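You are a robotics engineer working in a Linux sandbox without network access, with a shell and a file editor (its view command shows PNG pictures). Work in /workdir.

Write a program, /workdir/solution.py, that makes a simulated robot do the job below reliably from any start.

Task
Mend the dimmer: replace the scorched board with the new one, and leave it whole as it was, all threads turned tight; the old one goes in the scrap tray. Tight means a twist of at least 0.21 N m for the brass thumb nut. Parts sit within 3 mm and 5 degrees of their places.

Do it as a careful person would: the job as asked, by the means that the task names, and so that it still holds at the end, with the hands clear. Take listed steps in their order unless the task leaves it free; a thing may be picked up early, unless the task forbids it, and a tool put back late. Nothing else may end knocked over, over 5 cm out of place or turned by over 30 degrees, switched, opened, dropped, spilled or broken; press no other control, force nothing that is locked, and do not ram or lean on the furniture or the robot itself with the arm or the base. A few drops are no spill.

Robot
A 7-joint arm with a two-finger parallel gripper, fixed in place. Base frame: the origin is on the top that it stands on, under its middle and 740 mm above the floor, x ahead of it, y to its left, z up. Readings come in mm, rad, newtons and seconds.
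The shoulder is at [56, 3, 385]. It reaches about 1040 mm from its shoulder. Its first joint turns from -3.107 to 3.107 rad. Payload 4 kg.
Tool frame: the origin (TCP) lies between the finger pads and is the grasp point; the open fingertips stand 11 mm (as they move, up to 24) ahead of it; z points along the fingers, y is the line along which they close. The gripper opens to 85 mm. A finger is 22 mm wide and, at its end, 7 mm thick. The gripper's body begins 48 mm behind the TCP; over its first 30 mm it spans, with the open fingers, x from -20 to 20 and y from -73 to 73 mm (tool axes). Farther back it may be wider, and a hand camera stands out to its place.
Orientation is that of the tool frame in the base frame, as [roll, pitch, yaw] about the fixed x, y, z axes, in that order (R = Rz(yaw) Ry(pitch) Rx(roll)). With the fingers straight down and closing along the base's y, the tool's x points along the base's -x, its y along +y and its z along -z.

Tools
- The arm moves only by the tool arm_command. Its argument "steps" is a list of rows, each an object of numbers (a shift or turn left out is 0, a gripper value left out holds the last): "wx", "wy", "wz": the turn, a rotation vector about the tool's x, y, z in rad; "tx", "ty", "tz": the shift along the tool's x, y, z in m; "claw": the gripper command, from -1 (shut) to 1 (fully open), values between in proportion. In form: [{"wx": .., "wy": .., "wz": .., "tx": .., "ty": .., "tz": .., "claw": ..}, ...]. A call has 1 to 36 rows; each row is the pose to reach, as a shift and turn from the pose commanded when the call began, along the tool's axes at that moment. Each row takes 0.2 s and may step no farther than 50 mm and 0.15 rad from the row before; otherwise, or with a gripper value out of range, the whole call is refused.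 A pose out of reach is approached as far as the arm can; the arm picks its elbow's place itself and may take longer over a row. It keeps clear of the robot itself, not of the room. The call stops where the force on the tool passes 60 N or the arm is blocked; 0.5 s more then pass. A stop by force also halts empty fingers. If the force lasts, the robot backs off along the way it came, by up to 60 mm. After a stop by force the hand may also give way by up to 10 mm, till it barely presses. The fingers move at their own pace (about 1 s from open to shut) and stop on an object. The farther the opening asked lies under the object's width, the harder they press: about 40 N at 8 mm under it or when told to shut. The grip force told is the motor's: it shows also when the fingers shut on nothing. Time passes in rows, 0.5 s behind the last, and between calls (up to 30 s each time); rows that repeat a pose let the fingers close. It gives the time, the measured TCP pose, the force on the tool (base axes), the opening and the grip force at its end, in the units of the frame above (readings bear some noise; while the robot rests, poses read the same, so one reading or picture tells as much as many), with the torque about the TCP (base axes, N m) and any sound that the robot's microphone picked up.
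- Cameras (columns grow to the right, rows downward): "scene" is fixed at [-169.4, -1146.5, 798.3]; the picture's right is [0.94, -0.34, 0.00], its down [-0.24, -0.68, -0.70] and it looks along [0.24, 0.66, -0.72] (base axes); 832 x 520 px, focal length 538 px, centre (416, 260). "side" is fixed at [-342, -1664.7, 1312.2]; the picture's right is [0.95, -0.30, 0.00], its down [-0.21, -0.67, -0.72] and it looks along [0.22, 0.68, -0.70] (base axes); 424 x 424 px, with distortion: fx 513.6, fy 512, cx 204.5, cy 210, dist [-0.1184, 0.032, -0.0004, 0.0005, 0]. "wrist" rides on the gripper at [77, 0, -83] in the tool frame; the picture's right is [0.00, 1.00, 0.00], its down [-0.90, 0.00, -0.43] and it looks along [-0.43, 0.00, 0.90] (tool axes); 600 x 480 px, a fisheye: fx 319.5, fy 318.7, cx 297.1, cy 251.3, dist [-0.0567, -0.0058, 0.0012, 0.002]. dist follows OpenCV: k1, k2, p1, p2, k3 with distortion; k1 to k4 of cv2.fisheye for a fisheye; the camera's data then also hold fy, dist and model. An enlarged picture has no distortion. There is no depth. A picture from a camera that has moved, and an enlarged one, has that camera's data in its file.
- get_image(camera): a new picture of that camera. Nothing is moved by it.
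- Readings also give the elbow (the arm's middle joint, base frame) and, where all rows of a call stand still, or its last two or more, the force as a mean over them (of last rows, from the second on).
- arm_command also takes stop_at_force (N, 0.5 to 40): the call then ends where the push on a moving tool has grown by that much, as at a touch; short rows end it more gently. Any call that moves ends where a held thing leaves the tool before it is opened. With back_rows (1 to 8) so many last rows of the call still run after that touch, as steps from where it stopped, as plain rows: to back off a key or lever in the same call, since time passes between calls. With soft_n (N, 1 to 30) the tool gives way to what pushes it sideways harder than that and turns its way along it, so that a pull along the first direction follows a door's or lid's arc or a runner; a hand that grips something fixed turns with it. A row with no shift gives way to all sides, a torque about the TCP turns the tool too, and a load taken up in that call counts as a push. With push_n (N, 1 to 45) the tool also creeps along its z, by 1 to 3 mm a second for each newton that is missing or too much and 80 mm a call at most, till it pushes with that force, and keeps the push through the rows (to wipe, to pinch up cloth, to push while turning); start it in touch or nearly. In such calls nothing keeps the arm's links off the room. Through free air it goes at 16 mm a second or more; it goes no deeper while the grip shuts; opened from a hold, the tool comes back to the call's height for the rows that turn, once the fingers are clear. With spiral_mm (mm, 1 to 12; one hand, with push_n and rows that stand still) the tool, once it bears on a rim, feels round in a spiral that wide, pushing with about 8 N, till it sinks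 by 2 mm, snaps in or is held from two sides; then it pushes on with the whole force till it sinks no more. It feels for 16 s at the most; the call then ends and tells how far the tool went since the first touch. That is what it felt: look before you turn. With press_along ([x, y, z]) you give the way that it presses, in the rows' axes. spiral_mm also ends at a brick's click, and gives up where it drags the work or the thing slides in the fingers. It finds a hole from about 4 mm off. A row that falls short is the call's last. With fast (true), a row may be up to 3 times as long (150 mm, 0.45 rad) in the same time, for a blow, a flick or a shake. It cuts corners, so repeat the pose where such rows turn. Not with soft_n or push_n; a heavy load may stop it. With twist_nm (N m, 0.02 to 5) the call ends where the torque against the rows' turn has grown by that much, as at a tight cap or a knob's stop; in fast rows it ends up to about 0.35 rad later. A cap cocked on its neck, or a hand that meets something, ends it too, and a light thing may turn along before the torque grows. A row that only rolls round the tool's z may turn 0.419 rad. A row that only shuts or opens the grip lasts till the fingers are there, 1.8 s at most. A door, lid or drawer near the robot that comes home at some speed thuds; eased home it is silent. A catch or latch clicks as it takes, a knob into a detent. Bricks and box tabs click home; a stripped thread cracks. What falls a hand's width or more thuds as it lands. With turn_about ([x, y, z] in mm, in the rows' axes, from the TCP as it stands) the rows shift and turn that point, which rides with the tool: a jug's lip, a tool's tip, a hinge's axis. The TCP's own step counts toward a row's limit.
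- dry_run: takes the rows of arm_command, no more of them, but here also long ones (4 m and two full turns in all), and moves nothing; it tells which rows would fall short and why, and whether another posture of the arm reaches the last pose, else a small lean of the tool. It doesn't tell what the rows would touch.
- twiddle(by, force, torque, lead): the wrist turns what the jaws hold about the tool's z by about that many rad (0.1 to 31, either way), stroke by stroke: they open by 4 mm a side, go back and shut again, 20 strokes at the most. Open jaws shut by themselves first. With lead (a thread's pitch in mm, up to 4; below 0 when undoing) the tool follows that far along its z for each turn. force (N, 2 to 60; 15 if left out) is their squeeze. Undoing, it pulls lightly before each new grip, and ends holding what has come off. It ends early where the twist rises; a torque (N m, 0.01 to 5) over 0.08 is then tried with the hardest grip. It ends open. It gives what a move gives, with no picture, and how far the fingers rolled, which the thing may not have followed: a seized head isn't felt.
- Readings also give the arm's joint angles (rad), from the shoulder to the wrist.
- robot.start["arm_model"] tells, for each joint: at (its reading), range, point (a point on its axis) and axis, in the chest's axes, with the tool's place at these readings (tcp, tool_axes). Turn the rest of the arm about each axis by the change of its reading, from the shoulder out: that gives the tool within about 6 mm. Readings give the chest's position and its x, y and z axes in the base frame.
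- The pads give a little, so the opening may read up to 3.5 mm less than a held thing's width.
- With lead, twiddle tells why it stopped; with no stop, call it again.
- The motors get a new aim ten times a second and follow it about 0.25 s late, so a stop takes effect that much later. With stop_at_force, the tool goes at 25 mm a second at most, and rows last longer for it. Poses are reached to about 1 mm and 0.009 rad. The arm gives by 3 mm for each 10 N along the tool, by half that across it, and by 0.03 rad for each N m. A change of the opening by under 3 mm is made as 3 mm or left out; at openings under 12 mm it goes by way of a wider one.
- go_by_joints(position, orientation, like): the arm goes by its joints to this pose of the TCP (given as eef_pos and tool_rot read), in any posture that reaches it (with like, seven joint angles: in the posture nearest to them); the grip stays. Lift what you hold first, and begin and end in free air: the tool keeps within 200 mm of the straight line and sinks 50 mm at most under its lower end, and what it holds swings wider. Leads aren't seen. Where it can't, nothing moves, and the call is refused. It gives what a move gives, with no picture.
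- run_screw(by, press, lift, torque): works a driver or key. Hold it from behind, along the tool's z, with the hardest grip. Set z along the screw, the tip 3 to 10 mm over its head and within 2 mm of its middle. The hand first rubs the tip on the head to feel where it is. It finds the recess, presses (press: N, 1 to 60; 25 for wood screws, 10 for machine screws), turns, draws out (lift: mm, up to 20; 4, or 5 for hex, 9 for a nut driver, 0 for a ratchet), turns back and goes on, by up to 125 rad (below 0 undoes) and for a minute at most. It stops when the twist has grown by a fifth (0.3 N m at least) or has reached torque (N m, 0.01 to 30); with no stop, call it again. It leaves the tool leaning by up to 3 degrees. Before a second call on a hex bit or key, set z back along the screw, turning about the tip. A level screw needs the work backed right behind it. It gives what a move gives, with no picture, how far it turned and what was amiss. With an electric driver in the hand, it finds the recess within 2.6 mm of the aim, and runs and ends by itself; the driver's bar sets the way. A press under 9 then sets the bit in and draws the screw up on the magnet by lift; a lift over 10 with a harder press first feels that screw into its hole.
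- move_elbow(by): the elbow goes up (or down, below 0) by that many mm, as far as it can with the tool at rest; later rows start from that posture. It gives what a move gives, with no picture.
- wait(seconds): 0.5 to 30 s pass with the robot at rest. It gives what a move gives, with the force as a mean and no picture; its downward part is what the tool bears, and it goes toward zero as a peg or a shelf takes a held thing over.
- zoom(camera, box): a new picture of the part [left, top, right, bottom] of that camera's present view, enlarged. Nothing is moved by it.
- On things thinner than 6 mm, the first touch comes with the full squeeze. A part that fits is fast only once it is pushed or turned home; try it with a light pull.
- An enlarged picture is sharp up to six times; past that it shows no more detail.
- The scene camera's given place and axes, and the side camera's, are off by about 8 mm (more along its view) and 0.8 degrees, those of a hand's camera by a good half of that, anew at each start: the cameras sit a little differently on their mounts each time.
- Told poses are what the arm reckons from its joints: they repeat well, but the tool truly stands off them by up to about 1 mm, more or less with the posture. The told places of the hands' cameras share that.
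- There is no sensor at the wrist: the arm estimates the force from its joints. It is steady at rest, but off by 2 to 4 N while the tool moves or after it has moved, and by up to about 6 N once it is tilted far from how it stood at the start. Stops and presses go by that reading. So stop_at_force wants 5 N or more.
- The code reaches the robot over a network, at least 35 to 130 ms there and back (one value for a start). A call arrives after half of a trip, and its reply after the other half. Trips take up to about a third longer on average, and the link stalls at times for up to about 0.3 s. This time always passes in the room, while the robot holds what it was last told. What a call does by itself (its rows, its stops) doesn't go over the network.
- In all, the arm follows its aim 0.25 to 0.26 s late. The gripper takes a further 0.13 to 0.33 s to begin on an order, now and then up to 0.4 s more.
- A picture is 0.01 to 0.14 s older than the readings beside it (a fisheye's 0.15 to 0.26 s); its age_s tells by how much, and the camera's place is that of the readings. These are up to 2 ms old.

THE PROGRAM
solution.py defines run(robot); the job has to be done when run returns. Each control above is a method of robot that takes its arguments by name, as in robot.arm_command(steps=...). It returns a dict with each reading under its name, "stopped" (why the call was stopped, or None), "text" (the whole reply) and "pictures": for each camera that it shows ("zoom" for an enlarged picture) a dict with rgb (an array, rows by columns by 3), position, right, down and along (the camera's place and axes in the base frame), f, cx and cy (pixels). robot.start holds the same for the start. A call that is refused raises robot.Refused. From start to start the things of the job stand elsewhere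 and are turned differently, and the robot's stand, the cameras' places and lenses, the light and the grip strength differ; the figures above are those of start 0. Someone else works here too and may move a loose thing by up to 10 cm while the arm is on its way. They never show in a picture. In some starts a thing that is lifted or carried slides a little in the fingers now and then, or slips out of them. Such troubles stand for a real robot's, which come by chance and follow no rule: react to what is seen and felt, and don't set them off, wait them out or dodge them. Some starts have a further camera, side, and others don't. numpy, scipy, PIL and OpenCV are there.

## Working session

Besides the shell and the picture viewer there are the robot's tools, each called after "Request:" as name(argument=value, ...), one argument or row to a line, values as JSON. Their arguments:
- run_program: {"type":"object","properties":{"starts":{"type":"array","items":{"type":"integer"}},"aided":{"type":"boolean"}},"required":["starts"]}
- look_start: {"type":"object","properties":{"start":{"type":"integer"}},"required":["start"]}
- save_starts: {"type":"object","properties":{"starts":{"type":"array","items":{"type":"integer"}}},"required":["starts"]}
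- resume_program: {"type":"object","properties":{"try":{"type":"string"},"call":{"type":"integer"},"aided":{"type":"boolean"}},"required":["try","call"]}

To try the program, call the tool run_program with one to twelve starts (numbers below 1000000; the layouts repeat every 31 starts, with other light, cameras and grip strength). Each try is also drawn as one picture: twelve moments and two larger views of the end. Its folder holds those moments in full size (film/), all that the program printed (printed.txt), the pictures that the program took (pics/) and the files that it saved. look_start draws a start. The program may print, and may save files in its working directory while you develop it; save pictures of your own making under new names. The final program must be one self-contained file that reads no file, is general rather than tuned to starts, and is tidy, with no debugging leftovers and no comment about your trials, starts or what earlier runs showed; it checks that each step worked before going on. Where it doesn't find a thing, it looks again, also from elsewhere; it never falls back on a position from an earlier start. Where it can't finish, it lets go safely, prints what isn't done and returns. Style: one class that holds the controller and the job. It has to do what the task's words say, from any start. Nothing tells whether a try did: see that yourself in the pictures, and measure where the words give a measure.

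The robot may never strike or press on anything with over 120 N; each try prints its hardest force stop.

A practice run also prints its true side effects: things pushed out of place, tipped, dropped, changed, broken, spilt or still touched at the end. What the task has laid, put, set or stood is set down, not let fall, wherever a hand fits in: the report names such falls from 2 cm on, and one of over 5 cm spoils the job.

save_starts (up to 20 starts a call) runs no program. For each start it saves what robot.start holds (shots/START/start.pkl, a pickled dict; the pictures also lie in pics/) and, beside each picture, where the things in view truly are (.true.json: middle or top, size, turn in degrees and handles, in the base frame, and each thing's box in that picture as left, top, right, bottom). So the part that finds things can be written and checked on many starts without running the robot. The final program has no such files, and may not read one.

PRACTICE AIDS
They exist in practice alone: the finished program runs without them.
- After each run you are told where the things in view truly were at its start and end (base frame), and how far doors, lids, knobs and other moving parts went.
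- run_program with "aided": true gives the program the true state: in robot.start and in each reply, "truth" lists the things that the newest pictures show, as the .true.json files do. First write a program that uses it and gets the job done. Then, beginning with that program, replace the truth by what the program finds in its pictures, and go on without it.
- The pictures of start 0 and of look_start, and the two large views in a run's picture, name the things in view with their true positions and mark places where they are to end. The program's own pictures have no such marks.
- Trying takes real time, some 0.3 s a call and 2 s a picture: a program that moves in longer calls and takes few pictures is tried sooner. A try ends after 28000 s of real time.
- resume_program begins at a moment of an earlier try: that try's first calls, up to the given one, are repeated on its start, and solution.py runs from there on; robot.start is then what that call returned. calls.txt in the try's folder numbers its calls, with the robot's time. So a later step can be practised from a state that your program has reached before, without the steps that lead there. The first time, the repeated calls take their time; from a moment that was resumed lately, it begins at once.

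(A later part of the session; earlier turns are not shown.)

View /workdir/v/a.png

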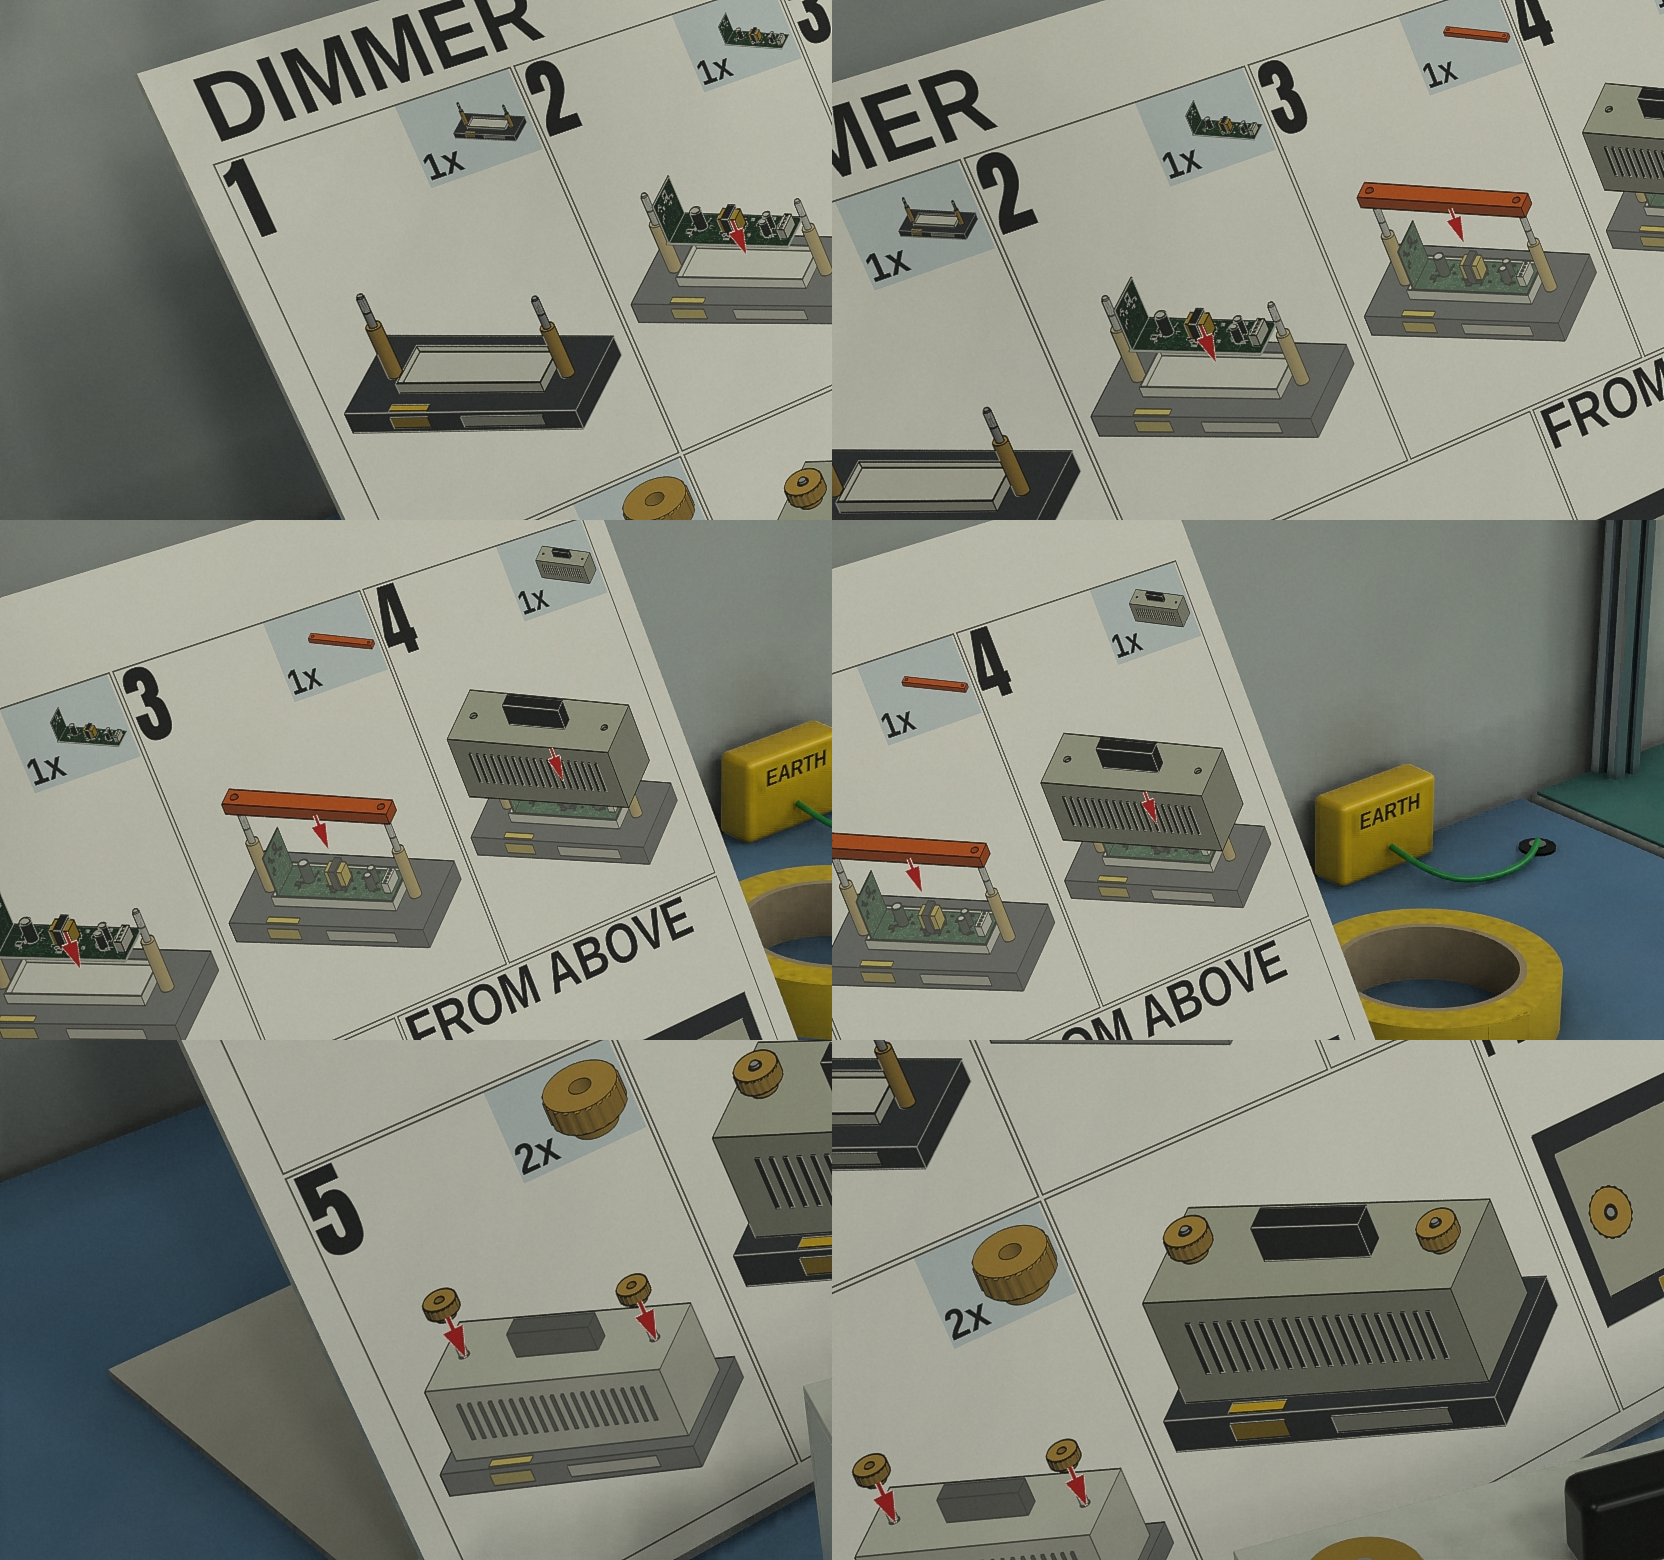

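View /workdir/v/b.png

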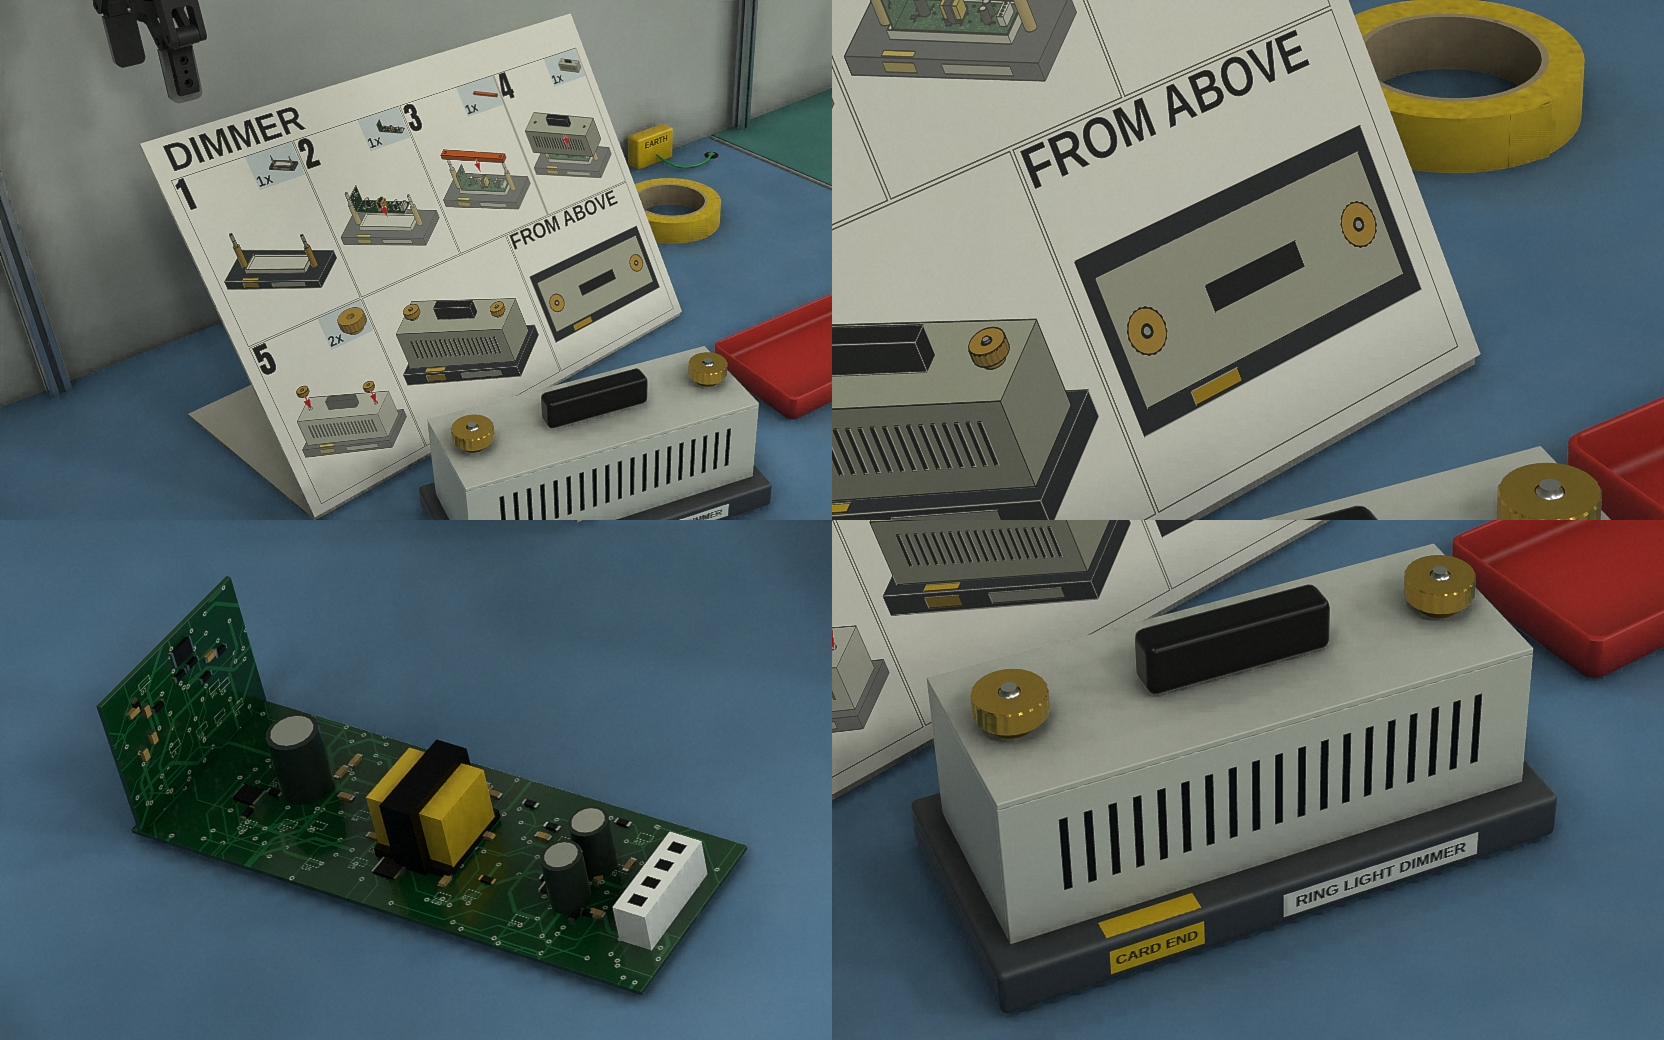

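```bash
cd /workdir; python3 -c "
import pickle,json,numpy as np,cv2
for s in list(range(0,40,2))+[19]:
    d=pickle.load(open(f'shots/{s}/start.pkl','rb'))
    p=d['eef_pos']; w=d['pictures']['wrist']
    print(s,p,'az %.2f'%np.arctan2(p[1],p[0]-60),d['joint angles'],d['elbow'],np.round(w['position']-p,1),w['rgb'].shape,w['f'],w['cx'],w['cy'],w.get('model'), d['pictures']['scene'].get('model'),d['pictures']['scene']['f'])
print(d['arm_model'])
"
```

```text
0 [-236.3, -388.1, 361.9] az -2.22 [-2.183, 0.459, 0.065, 1.403, -0.03, 1.279, -0.892] [-52.0, -150.1, 762.0] [-76.1   0.2  82.5] (480, 600, 3) 319.5 297.1 251.3 fisheye None 538.3
2 [522.0, 151.4, 321.6] az 0.32 [-0.176, 0.634, -0.841, 1.471, 0.483, 1.251, 2.423] [300.0, -49.9, 727.0] [-77.   -0.8  82.5] (480, 600, 3) 319.5 297.1 251.3 fisheye None 714.3
4 [395.2, -256.3, 327.7] az -0.65 [-0.438, 0.347, 0.297, 1.709, -0.112, 1.103, -2.374] [189.1, -67.1, 780.1] [-77.6   0.3  82.6] (480, 600, 3) 319.5 297.1 251.3 fisheye None 580.4
6 [519.6, -158.4, 301.2] az -0.33 [0.124, 0.581, 0.738, 1.546, -0.412, 1.176, -2.447] [294.0, 21.9, 734.1] [-76.5  -0.9  82.5] (480, 600, 3) 319.5 297.1 251.3 fisheye None 524.4
8 [93.7, 449.9, 363.4] az 1.50 [1.438, 0.379, -0.079, 1.527, 0.03, 1.236, 1.621] [85.9, 153.0, 776.0] [-76.2   0.5  82.5] (480, 600, 3) 319.5 297.1 251.3 fisheye None 714.3
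10 [360.9, 305.0, 319.6] az 0.79 [0.719, 0.37, -0.094, 1.695, 0.037, 1.077, 2.318] [177.9, 96.0, 776.9] [-76.4  -0.2  82.4] (480, 600, 3) 319.5 297.1 251.3 fisheye None 584.2
12 [197.1, 447.7, 361.1] az 1.27 [1.227, 0.417, -0.065, 1.475, 0.028, 1.25, 1.847] [121.9, 159.0, 770.0] [-76.4  -0.6  82.6] (480, 600, 3) 319.5 297.1 251.3 fisheye None 496.2
14 [471.1, -270.6, 329.6] az -0.58 [-0.347, 0.506, 0.379, 1.464, -0.195, 1.21, -2.389] [252.0, -75.2, 751.9] [-76.9  -0.2  82.8] (480, 600, 3) 319.5 297.1 251.3 fisheye None 714.3
16 [539.6, -65.6, 340.6] az -0.14 [0.391, 0.565, 0.874, 1.484, -0.442, 1.297, -2.616] [275.2, 81.1, 737.0] [-77.3  -0.2  82.4] (480, 600, 3) 319.5 297.1 251.3 fisheye None 572.8
18 [409.2, 373.7, 321.5] az 0.82 [0.876, 0.545, 0.098, 1.398, -0.054, 1.203, 2.368] [203.9, 164.0, 744.8] [-76.4  -0.6  82.5] (480, 600, 3) 319.5 297.1 251.3 fisheye None 607.0
20 [378.2, 345.4, 371.8] az 0.83 [0.737, 0.417, -0.131, 1.443, 0.054, 1.285, 2.269] [189.0, 110.0, 770.2] [-76.9   0.4  82.9] (480, 600, 3) 319.5 297.1 251.3 fisheye None 631.4
22 [467.3, 228.8, 307.7] az 0.51 [0.171, 0.52, -0.52, 1.571, 0.278, 1.122, 2.386] [264.0, 29.0, 750.8] [-77.3   0.5  82.6] (480, 600, 3) 319.5 297.1 251.3 fisheye None 565.1
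24 [263.9, 335.7, 290.7] az 1.02 [0.934, 0.337, -0.115, 1.855, 0.047, 0.953, 2.072] [146.9, 108.1, 782.0] [-77.1  -0.2  82.3] (480, 600, 3) 319.5 297.1 251.3 fisheye None 595.1
26 [511.3, -1.0, 345.9] az -0.00 [-0.724, 0.763, -1.344, 1.541, 0.747, 1.433, 2.477] [268.0, -197.1, 693.0] [-76.6  -0.1  82.5] (480, 600, 3) 319.5 297.1 251.3 fisheye None 714.3
28 [336.2, 307.4, 352.7] az 0.84 [0.74, 0.305, -0.126, 1.674, 0.04, 1.164, 2.265] [157.0, 81.0, 786.0] [-77.6  -0.2  82.2] (480, 600, 3) 319.5 297.1 251.3 fisheye None 564.5
30 [539.0, -214.2, 272.2] az -0.42 [-0.096, 0.663, 0.564, 1.442, -0.37, 1.141, -2.424] [320.0, -32.0, 714.2] [-77.1  -0.3  82.5] (480, 600, 3) 319.5 297.1 251.3 fisheye None 530.3
32 [532.1, -111.4, 343.6] az -0.23 [0.281, 0.557, 0.846, 1.475, -0.424, 1.3, -2.536] [280.0, 55.9, 738.9] [-76.    0.5  82.2] (480, 600, 3) 319.5 297.1 251.3 fisheye None 671.7
34 [515.2, 173.9, 283.4] az 0.36 [-0.051, 0.634, -0.682, 1.536, 0.429, 1.124, 2.412] [305.0, -19.0, 726.1] [-77.3   0.9  82.3] (480, 600, 3) 319.5 297.1 251.3 fisheye None 714.3
36 [444.7, 312.2, 374.1] az 0.68 [0.588, 0.476, -0.147, 1.342, 0.07, 1.328, 2.405] [223.1, 102.0, 759.2] [-76.5   0.8  82.6] (480, 600, 3) 319.5 297.1 251.3 fisheye None 568.3
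38 [-108.0, -447.0, 310.0] az -1.93 [-1.89, 0.482, 0.065, 1.545, -0.033, 1.117, -1.178] [-6.1, -182.9, 757.9] [-76.8   0.7  82.4] (480, 600, 3) 319.5 297.1 251.3 fisheye None 714.3
19 [363.7, 401.9, 307.7] az 0.92 [0.836, 0.548, -0.14, 1.445, 0.08, 1.154, 2.154] [211.0, 159.1, 744.0] [-77.    0.8  82.5] (480, 600, 3) 319.5 297.1 251.3 fisheye None 714.3
{'at': [0.83549, 0.54873, -0.14015, 1.44548, 0.08063, 1.15349, 2.15321], 'range': [[-3.05433, 3.05433], [-2.19911, 2.19911], [-3.05433, 3.05433], [0.03491, 2.53073], [-3.05433, 3.05433], [-2.04204, 2.04204], [-3.05433, 3.05433]], 'point': [[60.0, 0.0, -128.3], [64.0, -3.6, 0.0], [142.3, 73.5, 179.5], [210.8, 158.5, 359.5], [310.5, 321.2, 275.4], [363.7, 402.1, 232.4], [363.6, 402.1, 64.9]], 'axis': [[0.0, 0.0, 1.0], [-0.7416, 0.6709, 0.0], [-0.3499, -0.3868, -0.8532], [-0.8142, 0.576, 0.0728], [-0.5034, -0.7629, 0.4057], [-0.8349, 0.5504, -0.0008], [-0.0004, 0.0008, 1.0]], 'slides': [False, False, False, False, False, False, False], 'tcp': [363.6, 402.0, -77.1], 'tool_axes': [[-1.0, 0.0005, -0.0004], [0.0005, 1.0, -0.0008], [0.0004, -0.0008, -1.0]]}
```

```bash
cd /workdir; cat > lib.py <<'EOF'
import numpy as np, pickle, os
from scipy.spatial.transform import Rotation as Rot
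def down(yaw):
    c,s=np.cos(yaw),np.sin(yaw)
    return np.array([[c,s,0],[s,-c,0],[0,0,-1.0]])
def wrap(a): return (a+np.pi)%(2*np.pi)-np.pi
class Arm:
    def __init__(s,robot):
        s.r=robot; s.claw=None; s.log=[]; s.n=0
        st=robot.start
        if 'eef_pos' not in st: st=robot.wait(seconds=0.5)
        s.take(st); s.sync(); s.truth=robot.start.get('truth')
    def take(s,r):
        s.last=r
        if 'eef_pos' in r:
            s.p=np.array(r['eef_pos'],float); s.R=Rot.from_euler('xyz',r['tool_rot']).as_matrix(); s.q=np.array(r['joint angles'])
        if r.get('truth'): s.truth=r['truth']
        return r
    def sync(s): s.cp,s.cR=s.p.copy(),s.R.copy()
    @property
    def yaw(s): return np.arctan2(s.R[1,0],s.R[0,0])
    def show(s,tag,r):
        t=r['text'].split('\n')
        ex=[x for x in t if not x.startswith(('time','eef_pos','tool_rot','force:','torque:','finger_gap','grip_force','joint angles','elbow','chest'))]
        print(tag,'t',r.get('time'),'p',r.get('eef_pos'),'rot',r.get('tool_rot'),'F',r.get('force'),'T',r.get('torque'),'gap',r.get('finger_gap'),r.get('grip_force'),'q',r.get('joint angles'),'stop',r.get('stopped'),ex,list(r.get('pictures',{})))
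    def go(s,p=None,yaw=None,gap=None,step=45,hold=0,tag='go',R=None,**kw):
        p=s.cp.copy() if p is None else np.array(p,float)
        if R is None: R=s.cR if yaw is None else down(yaw)
        rv=Rot.from_matrix(s.cR.T@R).as_rotvec()
        if yaw is not None:
            az0=np.arctan2(s.p[1],s.p[0]-60); az1=np.arctan2(p[1],p[0]-60)
            j=s.q[6]-rv[2]-wrap(az1-az0)
            if abs(j)>np.pi and abs(rv[2])>0.1:
                rv=rv*(1-2*np.pi/np.linalg.norm(rv))
        d=s.cR.T@(p-s.cp)
        n=max(1,int(np.ceil(np.linalg.norm(d)/step)),int(np.ceil(np.linalg.norm(rv)/0.145)))
        if n+hold>36:
            s.go(s.cp+(p-s.cp)/2,R=s.cR@Rot.from_rotvec(rv/2).as_matrix(),gap=gap,step=step,tag=tag+'/2',**kw)
            return s.go(p,R=R,gap=gap,step=step,hold=hold,tag=tag,**kw)
        rows=[]
        for i in list(range(1,n+1))+[n]*hold:
            f=i/n
            row=dict(zip(('tx','ty','tz','wx','wy','wz'),[float(x) for x in np.r_[d*f/1000,rv*f]]))
            if gap is not None: row['claw']=float(np.clip(gap/42.5-1,-1,1))
            rows.append(row)
        r=s.take(s.r.arm_command(steps=rows,**kw))
        s.cp,s.cR=p,R
        s.show(tag+' want %s'%np.round(p,1),r)
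        if r['stopped'] or kw: s.sync()
        return r
    def call(s,name,**kw):
        r=s.take(getattr(s.r,name)(**kw)); s.show(name+str(kw),r); s.sync(); return r
    def pic(s,name,cam='wrist',box=None):
        r=s.r.get_image(camera=cam) if box is None else s.r.zoom(camera=cam,box=box)
        if r.get('truth'): s.truth=r['truth']
        pc=list(r['pictures'].values())[0]
        pickle.dump(dict(pic=pc,p=s.p,R=s.R,truth=r.get('truth'),gap=s.last.get('finger_gap')),open(name+'.pkl','wb'))
        return pc
    def things(s,name): return [t for t in s.truth if t['name']==name]
EOF
cat > solution.py <<'EOF'
import sys,os; sys.path.insert(0,'/workdir')
from lib import *
def run(robot):
    print(os.getcwd())
    a=Arm(robot)
    ch=a.things('dimmer chassis')[0]; c=np.array(ch['centre']); yaw=np.radians(ch['yaw'])
    nuts=[np.array(t['centre']) for t in a.things('brass thumb nut')]
    a.go([c[0],c[1],300],yaw+np.pi/2)
    a.pic('w0'); a.pic('z0',box=[150,100,450,340])
    a.go([c[0],c[1],220],yaw+np.pi/2)
    a.pic('w1'); a.pic('z1',box=[100,80,500,400])
    a.go([c[0],c[1],220],yaw)
    a.pic('w2'); a.pic('z2',box=[100,80,500,400])
    a.go([c[0],c[1],220],yaw-np.pi/2)
    a.pic('w3'); a.pic('z3',box=[100,80,500,400])
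    n=nuts[0]
    a.go([n[0],n[1],160],yaw,gap=45)
    a.pic('w4'); a.pic('z4',box=[200,260,400,420])
    a.go([n[0],n[1],115],yaw,step=20)
    a.pic('w5'); a.pic('z5',box=[200,280,400,440]); a.pic('s5','scene')
EOF
```

```text
(no output)
```

Request:
run_program(
  starts=[4],
  aided=true,
)

```text
start 4: the program ran to its end; ended at 18 s after 19 calls; force stops 0; side effects: su cover is still touched; picture: runs/004_start4/film.png
truly, at the start (base frame, mm): dimmer chassis middle [398.0, 60.0, 57.0], turned -29.0 degrees; new board middle [182.0, 117.0, 24.0], turned -93.0 degrees; vented cover middle [398.0, 60.0, 72.0], turned -29.0 degrees; brass thumb nut middle [316.0, 106.0, 103.0], turned -29.0 degrees; brass thumb nut middle [480.0, 14.0, 103.0], turned -29.0 degrees; scrap top [735.0, 123.0, 4.0], turned -6.0 degrees
truly, at the end (base frame, mm): dimmer chassis middle [398.0, 60.0, 57.0], turned -29.0 degrees; new board middle [182.0, 117.0, 24.0], turned -93.0 degrees; vented cover middle [398.0, 60.0, 72.0], turned -29.0 degrees; brass thumb nut middle [316.0, 106.0, 103.0], turned -29.0 degrees; brass thumb nut middle [480.0, 14.0, 103.0], turned -29.0 degrees; scrap top [735.0, 123.0, 4.0], turned -6.0 degrees; leaflet middle [371.0, 397.0, 133.0], turned -9.0 degrees; scrap tray middle [735.0, 123.0, 13.0], turned -6.0 degrees
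/workdir/runs/004_start4
go want [398.  60. 300.] t 6.6 p [398.6, 60.4, 300.3] rot [3.14, 0.005, 1.066] F [-1.2, -0.1, 1.3] T [0.01, -0.21, -0.23] gap 85.2 0.1 q [-0.339, 0.281, -0.637, 1.969, 0.209, 0.958, 0.665] stop None ["joints allow a turn about the tool's z of: [4.014, -3.491]"] []
go want [398.  60. 220.] t 7.7 p [398.2, 60.4, 220.4] rot [-3.14, 0.005, 1.061] F [-1.5, -1.0, 1.9] T [0.16, -0.29, -0.01] gap 85.2 0.1 q [-0.241, 0.431, -0.548, 2.094, 0.347, 0.709, 0.527] stop None ["joints allow a turn about the tool's z of: [5.236, -3.491]"] []
go want [398.  60. 220.] t 10.6 p [398.0, 59.9, 219.8] rot [-3.138, 0.0, -0.506] F [-1.4, 0.6, 1.7] T [-0.14, -0.09, -0.07] gap 85.2 0.1 q [0.056, 0.372, -0.141, 2.114, 0.079, 0.658, -0.757] stop None ["joints allow a turn about the tool's z of: [3.665, -5.061]"] []
go want [398.  60. 220.] t 13.4 p [397.5, 60.1, 219.7] rot [3.141, -0.002, -2.08] F [0.0, 0.1, 1.1] T [-0.13, -0.12, -0.12] gap 85.2 0.0 q [0.405, 0.37, 0.295, 2.124, -0.166, 0.67, -2.079] stop None ["joints allow a turn about the tool's z of: [2.094, -6.283]"] []
go want [316. 106. 160.] t 16.3 p [315.8, 105.9, 159.9] rot [3.138, -0.002, -0.508] F [-1.2, -0.2, 1.7] T [0.15, -0.05, 0.0] gap 45.2 0.1 q [0.281, 0.44, -0.141, 2.377, 0.192, 0.337, -1.098] stop None ["joints allow a turn about the tool's z of: [3.491, -5.411]"] []
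go want [316. 106. 115.] t 17.6 p [316.8, 105.9, 116.6] rot [-3.142, -0.002, -0.511] F [-0.9, 0.4, 6.3] T [0.05, -0.21, -0.17] gap 45.2 0.2 q [0.342, 0.581, -0.061, 2.41, 0.225, 0.155, -1.126] stop None ["joints allow a turn about the tool's z of: [3.491, -5.411]"] []
```

```bash
cd /workdir; cat > mont.py <<'EOF'
import sys,pickle,cv2,numpy as np
def load(f):
    if f.endswith('.png'): return cv2.imread(f)
    return np.ascontiguousarray(pickle.load(open(f,'rb'))['pic']['rgb'][:,:,::-1])
def mont(ims,cols,out,w=600):
    h=max(int(i.shape[0]*w/i.shape[1]) for i in ims)
    T=[]
    for i in ims:
        j=cv2.resize(i,(w,int(i.shape[0]*w/i.shape[1])),interpolation=cv2.INTER_AREA); t=np.zeros((h,w,3),np.uint8); t[:j.shape[0]]=j; T.append(t)
    while len(T)%cols: T.append(np.zeros((h,w,3),np.uint8))
    cv2.imwrite(out,np.vstack([np.hstack(T[k:k+cols]) for k in range(0,len(T),cols)]))
if __name__=='__main__':
    d=sys.argv[1]; cols=int(sys.argv[2]); w=int(sys.argv[3])
    mont([load(d+'/'+n+('' if n.endswith('.png') else '.pkl')) for n in sys.argv[4:]],cols,'/workdir/v/a.png',w)
EOF
python3 mont.py runs/004_start4 3 600 w0 z0 w1 z2 w4 z4 w5 z5 s5; python3 -c "
import pickle
for n in ['w0','z0','z4','w4']:
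    d=pickle.load(open('runs/004_start4/'+n+'.pkl','rb')); print({k:(v.shape if k=='rgb' else v) for k,v in d['pic'].items()})"
```

```text
{'position': array([435.3, 128.3, 382.3]), 'right': array([ 0.8747, -0.4847,  0.002 ]), 'down': array([-0.4371, -0.7869,  0.4356]), 'along': array([-0.2095, -0.3819, -0.9002]), 'f': 319.5, 'cx': 297.1, 'cy': 251.3, 'fy': 318.7, 'dist': array([-0.0567, -0.0058,  0.0012,  0.002 ]), 'model': 'fisheye', 'age_s': 0.253, 'rgb': (480, 600, 3)}
{'position': array([435.4, 128.3, 382.2]), 'right': array([ 0.8742, -0.4855,  0.0021]), 'down': array([-0.438 , -0.7866,  0.4352]), 'along': array([-0.2096, -0.3814, -0.9004]), 'f': 520.3, 'cx': 292.8, 'cy': 369.4, 'age_s': 0.247, 'rgb': (600, 600, 3)}
{'position': array([382.7,  69.1, 242.7]), 'right': array([-0.4888, -0.8724,  0.003 ]), 'down': array([-0.7874,  0.4426,  0.4291]), 'along': array([-0.3757,  0.2074, -0.9033]), 'f': 809.5, 'cx': 290.2, 'cy': 34.2, 'age_s': 0.236, 'rgb': (600, 600, 3)}
{'position': array([382.6,  69.2, 242.6]), 'right': array([-0.488 , -0.8728,  0.0032]), 'down': array([-0.7877,  0.4421,  0.429 ]), 'along': array([-0.3758,  0.2069, -0.9033]), 'f': 319.5, 'cx': 297.1, 'cy': 251.3, 'fy': 318.7, 'dist': array([-0.0567, -0.0058,  0.0012,  0.002 ]), 'model': 'fisheye', 'age_s': 0.242, 'rgb': (480, 600, 3)}
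```

View /workdir/v/a.png

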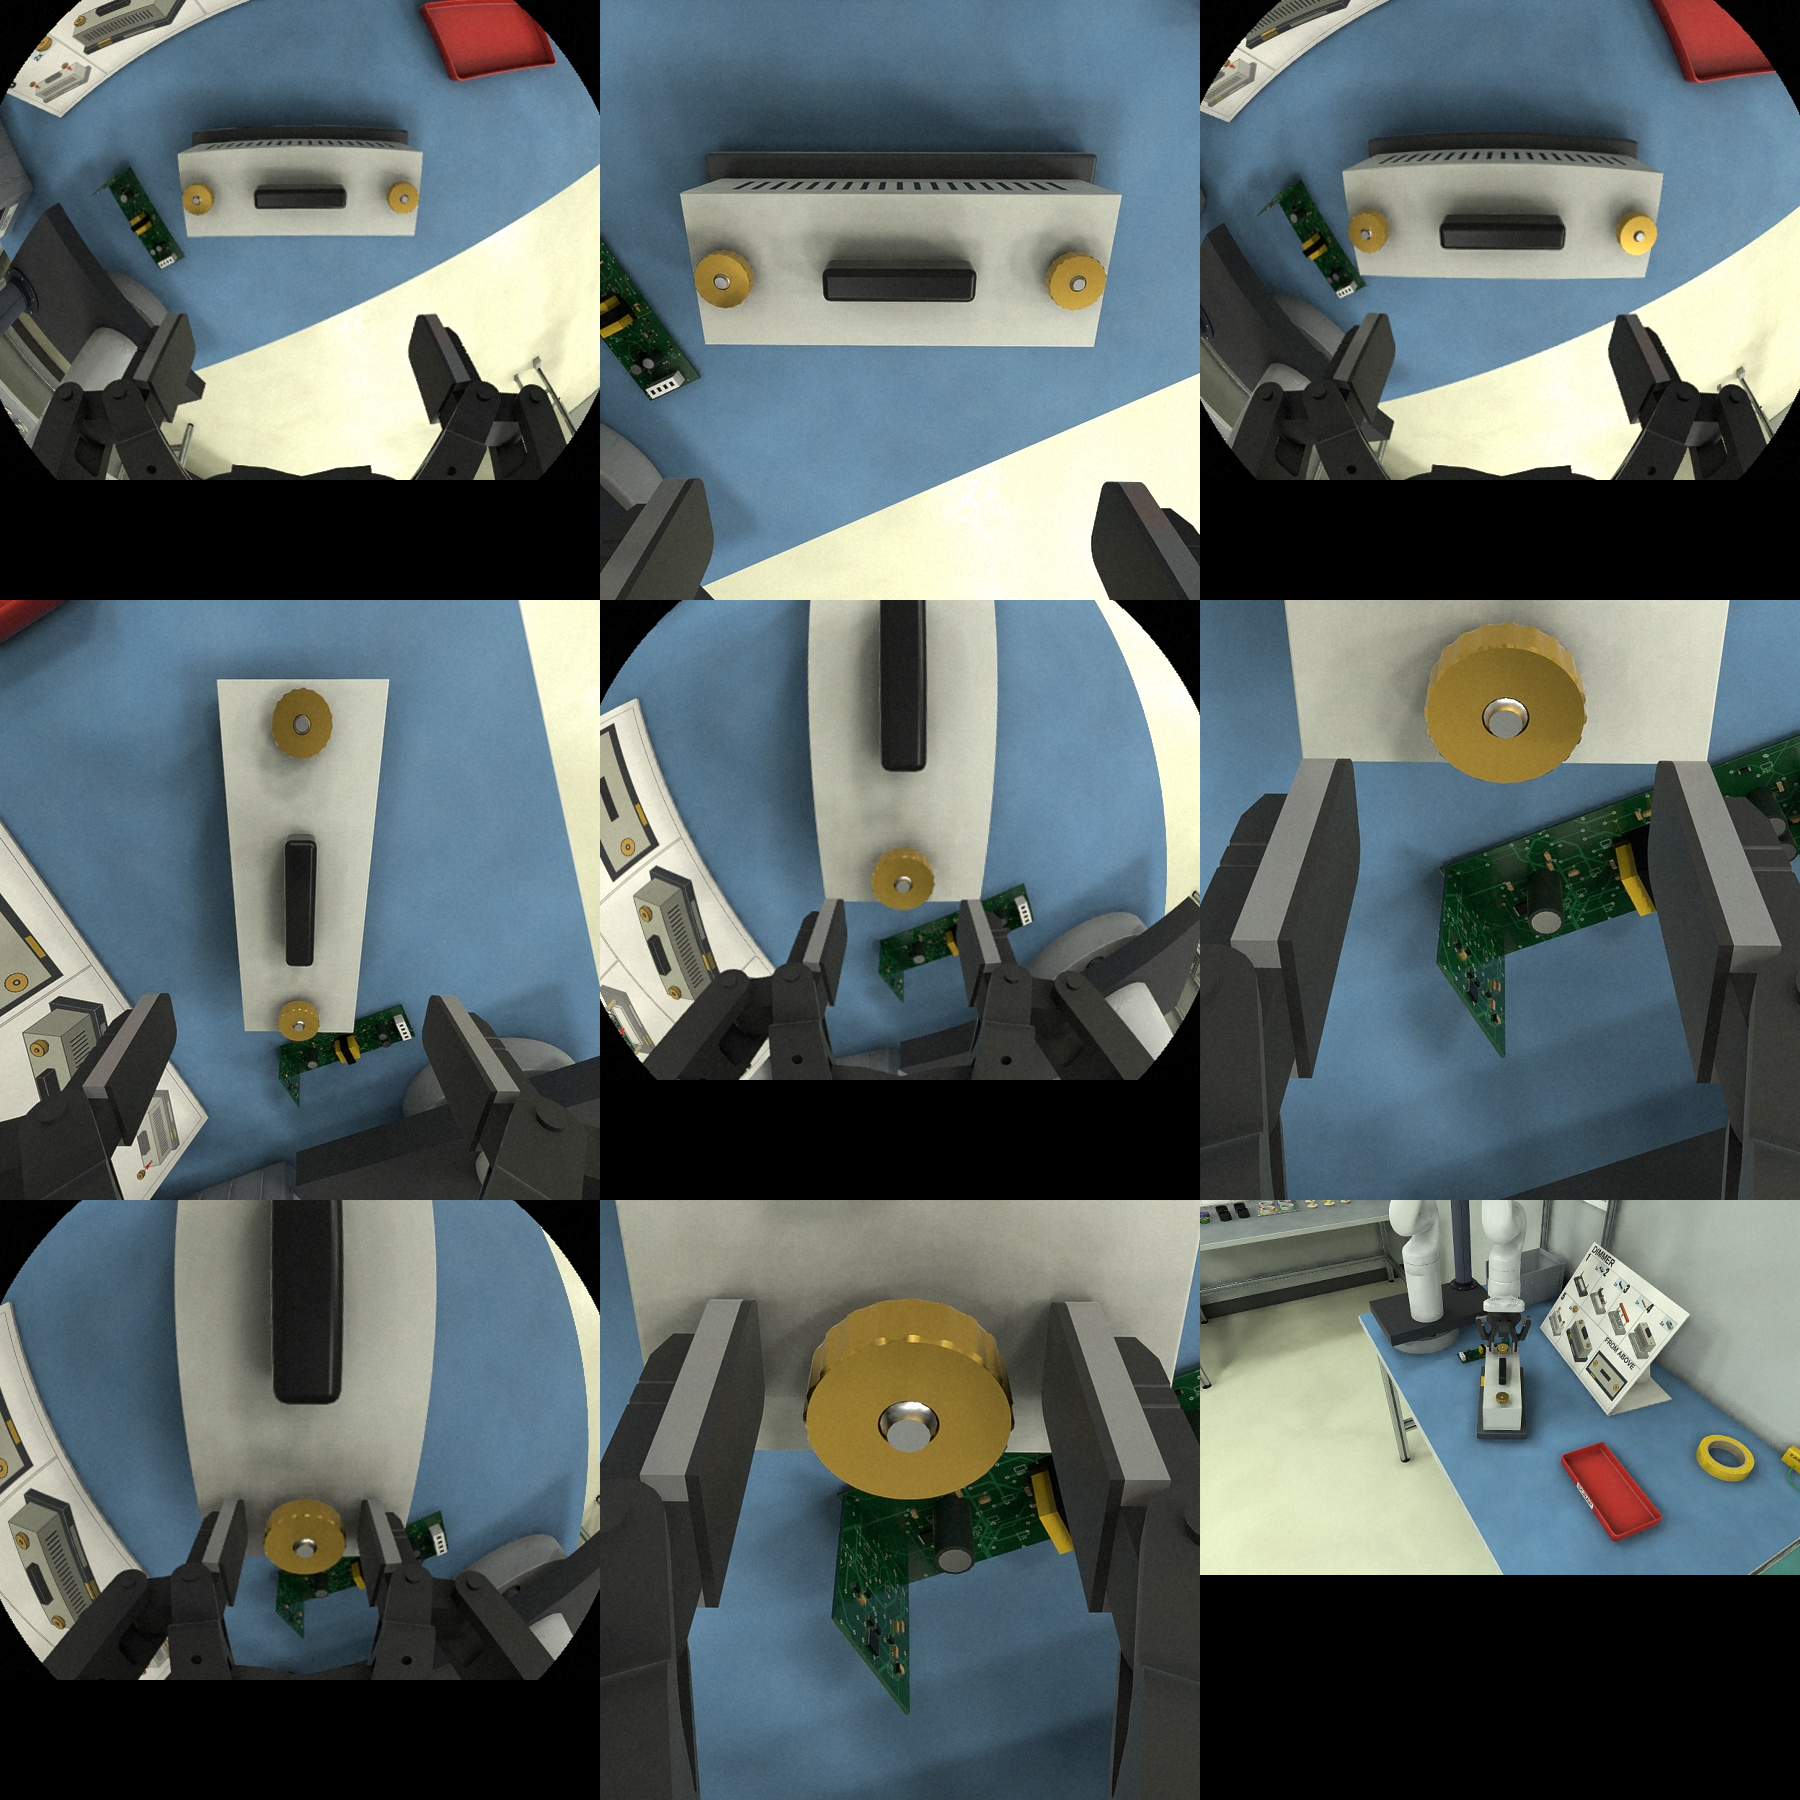

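```bash
cd /workdir; cat > solution.py <<'EOF'
import sys,os; sys.path.insert(0,'/workdir')
from lib import *
def run(robot):
    a=Arm(robot)
    yaw=np.radians(-29)
    n=np.array([316,106,103.])
    a.go([n[0],n[1],121.5],yaw,step=20)
    for k in range(4):
        r=a.call('twiddle',by=-31,force=30,lead=-1.25,torque=0.6)
        a.pic('z%d'%k,box=[200,280,400,440]); print(a.things('brass thumb nut'))
        if r['finger_gap']<31: break
EOF
```

```text
(no output)
```

Request:
resume_program(
  try="004_start4",
  call=13,
  aided=true,
)

```text
start 4: the program ran to its end; ended at 272 s after 9 calls; force stops 0; side effects: su nut0 is still touched; picture: runs/005_start4/film.png
truly, at the start (base frame, mm): dimmer chassis middle [398.0, 60.0, 57.0], turned -29.0 degrees; new board middle [182.0, 117.0, 24.0], turned -93.0 degrees; vented cover middle [398.0, 60.0, 72.0], turned -29.0 degrees; brass thumb nut middle [316.0, 106.0, 103.0], turned -29.0 degrees; brass thumb nut middle [480.0, 14.0, 103.0], turned -29.0 degrees; scrap top [735.0, 123.0, 4.0], turned -6.0 degrees
truly, at the end (base frame, mm): dimmer chassis middle [398.0, 60.0, 57.0], turned -29.0 degrees; new board middle [182.0, 117.0, 24.0], turned -93.0 degrees; orange retaining bar middle [398.0, 60.0, 85.0], turned -29.0 degrees; vented cover middle [398.0, 60.0, 72.0], turned -29.0 degrees; brass thumb nut middle [316.0, 106.0, 116.0], turned -122.0 degrees; brass thumb nut middle [480.0, 14.0, 103.0], turned -29.0 degrees; scrap top [735.0, 123.0, 4.0], turned -6.0 degrees; leaflet middle [371.0, 397.0, 133.0], turned -9.0 degrees; scrap tray middle [735.0, 123.0, 13.0], turned -6.0 degrees
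twiddle{'by': -31, 'force': 30, 'lead': -1.25, 'torque': 0.6} t 80.5 p [315.5, 105.6, 124.1] rot [3.133, -0.004, -1.739] F [-1.6, 0.9, 1.3] T [-0.28, -0.23, -0.05] gap 44.9 0.0 q [-0.309, 0.855, -1.018, 2.379, 1.304, 0.726, 2.81] stop None ['mean force: [-1.7, 0.71, 1.22]', 'fingers rolled: -14.486', 'strokes: 5'] []
[{'name': 'brass thumb nut', 'centre': [316.0, 106.0, 106.0], 'size': [30.0, 30.0, 16.0], 'yaw': 80.0, 'tilt': 0, 'foot_top_z': [98.0, 114.0]}, {'name': 'brass thumb nut', 'centre': [480.0, 14.0, 103.0], 'size': [30.0, 30.0, 16.0], 'yaw': -29.0, 'tilt': 0, 'foot_top_z': [95.0, 111.0]}]
twiddle{'by': -31, 'force': 30, 'lead': -1.25, 'torque': 0.6} t 152.3 p [315.5, 105.4, 126.3] rot [-3.14, -0.009, -1.742] F [-0.2, 0.9, 1.1] T [-0.22, 0.0, -0.12] gap 44.9 0.1 q [-0.288, 0.827, -0.991, 2.384, 1.297, 0.702, 2.805] stop None ['mean force: [-0.29, 0.81, 1.15]', 'fingers rolled: -12.566', 'strokes: 5'] []
[{'name': 'brass thumb nut', 'centre': [316.0, 106.0, 109.0], 'size': [30.0, 30.0, 16.0], 'yaw': 79.0, 'tilt': 0, 'foot_top_z': [101.0, 117.0]}, {'name': 'brass thumb nut', 'centre': [480.0, 14.0, 103.0], 'size': [30.0, 30.0, 16.0], 'yaw': -29.0, 'tilt': 0, 'foot_top_z': [95.0, 111.0]}]
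twiddle{'by': -31, 'force': 30, 'lead': -1.25, 'torque': 0.6} t 224.2 p [315.4, 106.3, 128.4] rot [-3.138, -0.002, -1.749] F [-1.6, -0.4, 1.2] T [-0.15, -0.15, -0.16] gap 44.9 0.0 q [-0.283, 0.808, -0.977, 2.386, 1.285, 0.681, 2.81] stop None ['mean force: [-1.81, -0.26, 0.89]', 'fingers rolled: -12.566', 'strokes: 5'] []
[{'name': 'brass thumb nut', 'centre': [316.0, 106.0, 111.0], 'size': [30.0, 30.0, 16.0], 'yaw': 78.0, 'tilt': 0, 'foot_top_z': [103.0, 119.0]}, {'name': 'brass thumb nut', 'centre': [480.0, 14.0, 103.0], 'size': [30.0, 30.0, 16.0], 'yaw': -29.0, 'tilt': 0, 'foot_top_z': [95.0, 111.0]}]
twiddle{'by': -31, 'force': 30, 'lead': -1.25, 'torque': 0.6} t 272.1 p [315.7, 105.9, 134.3] rot [-3.138, 0.005, -1.753] F [-0.6, -0.7, 0.0] T [-0.02, 0.02, -0.04] gap 29.6 32.7 q [-0.307, 0.796, -1.002, 2.386, 1.258, 0.682, 2.836] stop it has come off its thread and is still held ['fingers rolled: -6.283', 'strokes: 5', 'stopped: it has come off its thread and is still held'] []
[{'name': 'brass thumb nut', 'centre': [316.0, 106.0, 116.0], 'size': [30.0, 30.0, 16.0], 'yaw': -122.0, 'tilt': 1, 'foot_top_z': [108.0, 125.0]}, {'name': 'brass thumb nut', 'centre': [480.0, 14.0, 103.0], 'size': [30.0, 30.0, 16.0], 'yaw': -29.0, 'tilt': 0, 'foot_top_z': [95.0, 111.0]}]
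```

```bash
cd /workdir; cat runs/005_start4/calls.txt | tail -12; sed -i 's/^import numpy as np, pickle, os/import numpy as np, pickle, os, time\nT0=time.time()/; s/print(tag,.t.,r.get/print("[%.0f]"%(time.time()-T0),tag,"t",r.get/' lib.py; cat > solution.py <<'EOF'
import sys,os; sys.path.insert(0,'/workdir')
from lib import *
def run(robot):
    a=Arm(robot)
    yaw=np.radians(-29)
    a.go(a.p+[0,0,40],step=20)
    a.pic('z0',box=[240,290,360,390])
    a.go([400,-100,170],yaw)
    a.go([400,-100,40],yaw)
    a.go([400,-100,15],step=5,stop_at_force=6)
    a.pic('z1',box=[240,290,360,390])
    a.go(gap=45,hold=3)
    a.go([400,-100,180])
    a.pic('z2',box=[200,160,400,360])
    a.go([480,14,180],yaw)
    a.go([480,14,121.5],yaw,step=20)
    for k in range(5):
        r=a.call('twiddle',by=-31,force=15,lead=-1.25,torque=0.6)
        if r['finger_gap']<31: break
    a.go(a.p+[0,0,40],step=20)
    a.go([470,-110,170],yaw)
    a.go([470,-110,40],yaw)
    a.go([470,-110,15],step=5,stop_at_force=6)
    a.go(gap=45,hold=3)
    a.go([470,-110,200])
    a.go([398,60,220],yaw+np.pi/2)
    a.pic('z3',box=[100,80,500,400])
    a.go([398,60,220],yaw)
    a.pic('z4',box=[100,80,500,400])
    a.go([398,60,124],yaw,step=25)
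    a.go(gap=0,hold=3)
    a.pic('w5');a.pic('z5',box=[200,0,400,200])
    a.go([398,60,160],step=10)
    a.go([398,60,250],step=25)
    a.pic('w6');a.pic('s6','scene'); print(a.truth)
EOF
```

```text
11 13.5 s get_image
12 13.5 s zoom
13 16.3 s arm_command
14 17.4 s arm_command
15 80.5 s twiddle
16 80.5 s zoom
17 152.3 s twiddle
18 152.4 s zoom
19 224.2 s twiddle
20 224.3 s zoom
21 272.1 s twiddle
22 272.2 s zoom
```

Request:
resume_program(
  try="005_start4",
  call=21,
  aided=true,
)

```text
start 4: the program ran to its end; ended at 534 s after 32 calls; force stops 0; side effects: su cover is still touched; picture: runs/006_start4/film.png
truly, at the start (base frame, mm): dimmer chassis middle [398.0, 60.0, 57.0], turned -29.0 degrees; new board middle [182.0, 117.0, 24.0], turned -93.0 degrees; vented cover middle [398.0, 60.0, 72.0], turned -29.0 degrees; brass thumb nut middle [316.0, 106.0, 103.0], turned -29.0 degrees; brass thumb nut middle [480.0, 14.0, 103.0], turned -29.0 degrees; scrap top [735.0, 123.0, 4.0], turned -6.0 degrees
truly, at the end (base frame, mm): dimmer chassis middle [398.0, 60.0, 57.0], turned -29.0 degrees; new board middle [182.0, 117.0, 24.0], turned -93.0 degrees; orange retaining bar middle [398.0, 60.0, 85.0], turned -29.0 degrees; vented cover middle [398.0, 60.0, 198.0], turned -29.0 degrees; brass thumb nut middle [401.0, -100.0, 8.0], turned -50.0 degrees; brass thumb nut middle [470.0, -110.0, 8.0], turned -30.0 degrees; scorched board middle [398.0, 60.0, 54.0], turned -29.0 degrees; scrap top [735.0, 123.0, 4.0], turned -6.0 degrees; leaflet middle [371.0, 397.0, 133.0], turned -9.0 degrees; scrap tray middle [735.0, 123.0, 13.0], turned -6.0 degrees
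665, -5.061]"] []
[357] go want [398.  60. 124.] t 528.6 p [398.5, 59.7, 123.4] rot [-3.142, 0.005, -0.506] F [-1.0, 0.7, 2.1] T [-0.21, -0.17, 0.09] gap 44.9 0.1 q [0.201, 0.609, 0.045, 2.196, -0.086, 0.344, -0.59] stop None ["joints allow a turn about the tool's z of: [3.665, -4.887]"] []
[358] go want [398.  60. 124.] t 530.7 p [398.3, 59.6, 123.7] rot [-3.142, 0.003, -0.506] F [-1.6, 0.4, 2.0] T [-0.14, 0.15, 0.01] gap 17.9 33.1 q [0.201, 0.607, 0.045, 2.197, -0.086, 0.342, -0.59] stop None ['mean force: [-1.34, 0.92, 2.02]', "joints allow a turn about the tool's z of: [3.665, -4.887]"] []
[361] go want [398.  60. 160.] t 532.2 p [398.5, 59.7, 160.1] rot [-3.142, 0.003, -0.506] F [-0.7, -0.8, -2.7] T [-0.03, -0.1, -0.04] gap 17.9 32.6 q [0.215, 0.51, 0.063, 2.175, -0.075, 0.461, -0.6] stop None ["joints allow a turn about the tool's z of: [3.665, -4.887]"] []
[362] go want [398.  60. 250.] t 533.5 p [398.7, 59.2, 250.7] rot [-3.142, 0.005, -0.506] F [-1.8, 0.0, -2.3] T [-0.2, -0.19, -0.05] gap 17.9 32.6 q [0.239, 0.304, 0.089, 2.07, -0.042, 0.773, -0.63] stop None ["joints allow a turn about the tool's z of: [3.84, -5.061]"] []
[{'name': 'dimmer chassis', 'centre': [398.0, 60.0, 57.0], 'size': [250.0, 116.0, 113.0], 'yaw': -29.0, 'tilt': 0, 'foot_top_z': [0.0, 113.0]}, {'name': 'new board', 'centre': [182.0, 117.0, 24.0], 'size': [150.0, 50.0, 49.0], 'yaw': -93.0, 'tilt': 0, 'foot_top_z': [0.0, 49.0]}, {'name': 'orange retaining bar', 'centre': [398.0, 60.0, 85.0], 'size': [210.0, 24.0, 12.0], 'yaw': -29.0, 'tilt': 0, 'foot_top_z': [79.0, 91.0]}, {'name': 'vented cover', 'centre': [398.0, 60.0, 198.0], 'size': [230.0, 86.0, 95.0], 'yaw': -29.0, 'tilt': 0, 'foot_top_z': [151.0, 246.0]}, {'name': 'brass thumb nut', 'centre': [401.0, -100.0, 8.0], 'size': [30.0, 30.0, 16.0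], 'yaw': -50.0, 'tilt': 0, 'foot_top_z': [0.0, 16.0]}, {'name': 'brass thumb nut', 'centre': [470.0, -110.0, 8.0], 'size': [30.0, 30.0, 16.0], 'yaw': -30.0, 'tilt': 0, 'foot_top_z': [0.0, 16.0]}, {'name': 'scorched board', 'centre': [398.0, 60.0, 54.0], 'size': [150.0, 50.0, 49.0], 'yaw': -29.0, 'tilt': 0, 'foot_top_z': [30.0, 79.0]}, {'name': 'scrap', 'top': [735.0, 123.0, 4.0], 'size': [204.0, 104.0], 'yaw': -6.0}, {'name': 'leaflet', 'centre': [371.0, 397.0, 133.0], 'size': [420.0, 193.0, 265.0], 'yaw': -9.0, 'tilt': 0, 'foot_top_z': [0.0, 265.0]}, {'name': 'scrap tray', 'centre': [735.0, 123.0, 13.0], 'size': [210.0, 110.0, 25.0], 'yaw': -6.0, 'tilt': 0, 'foot_top_z': [0.0, 25.0]}]
```

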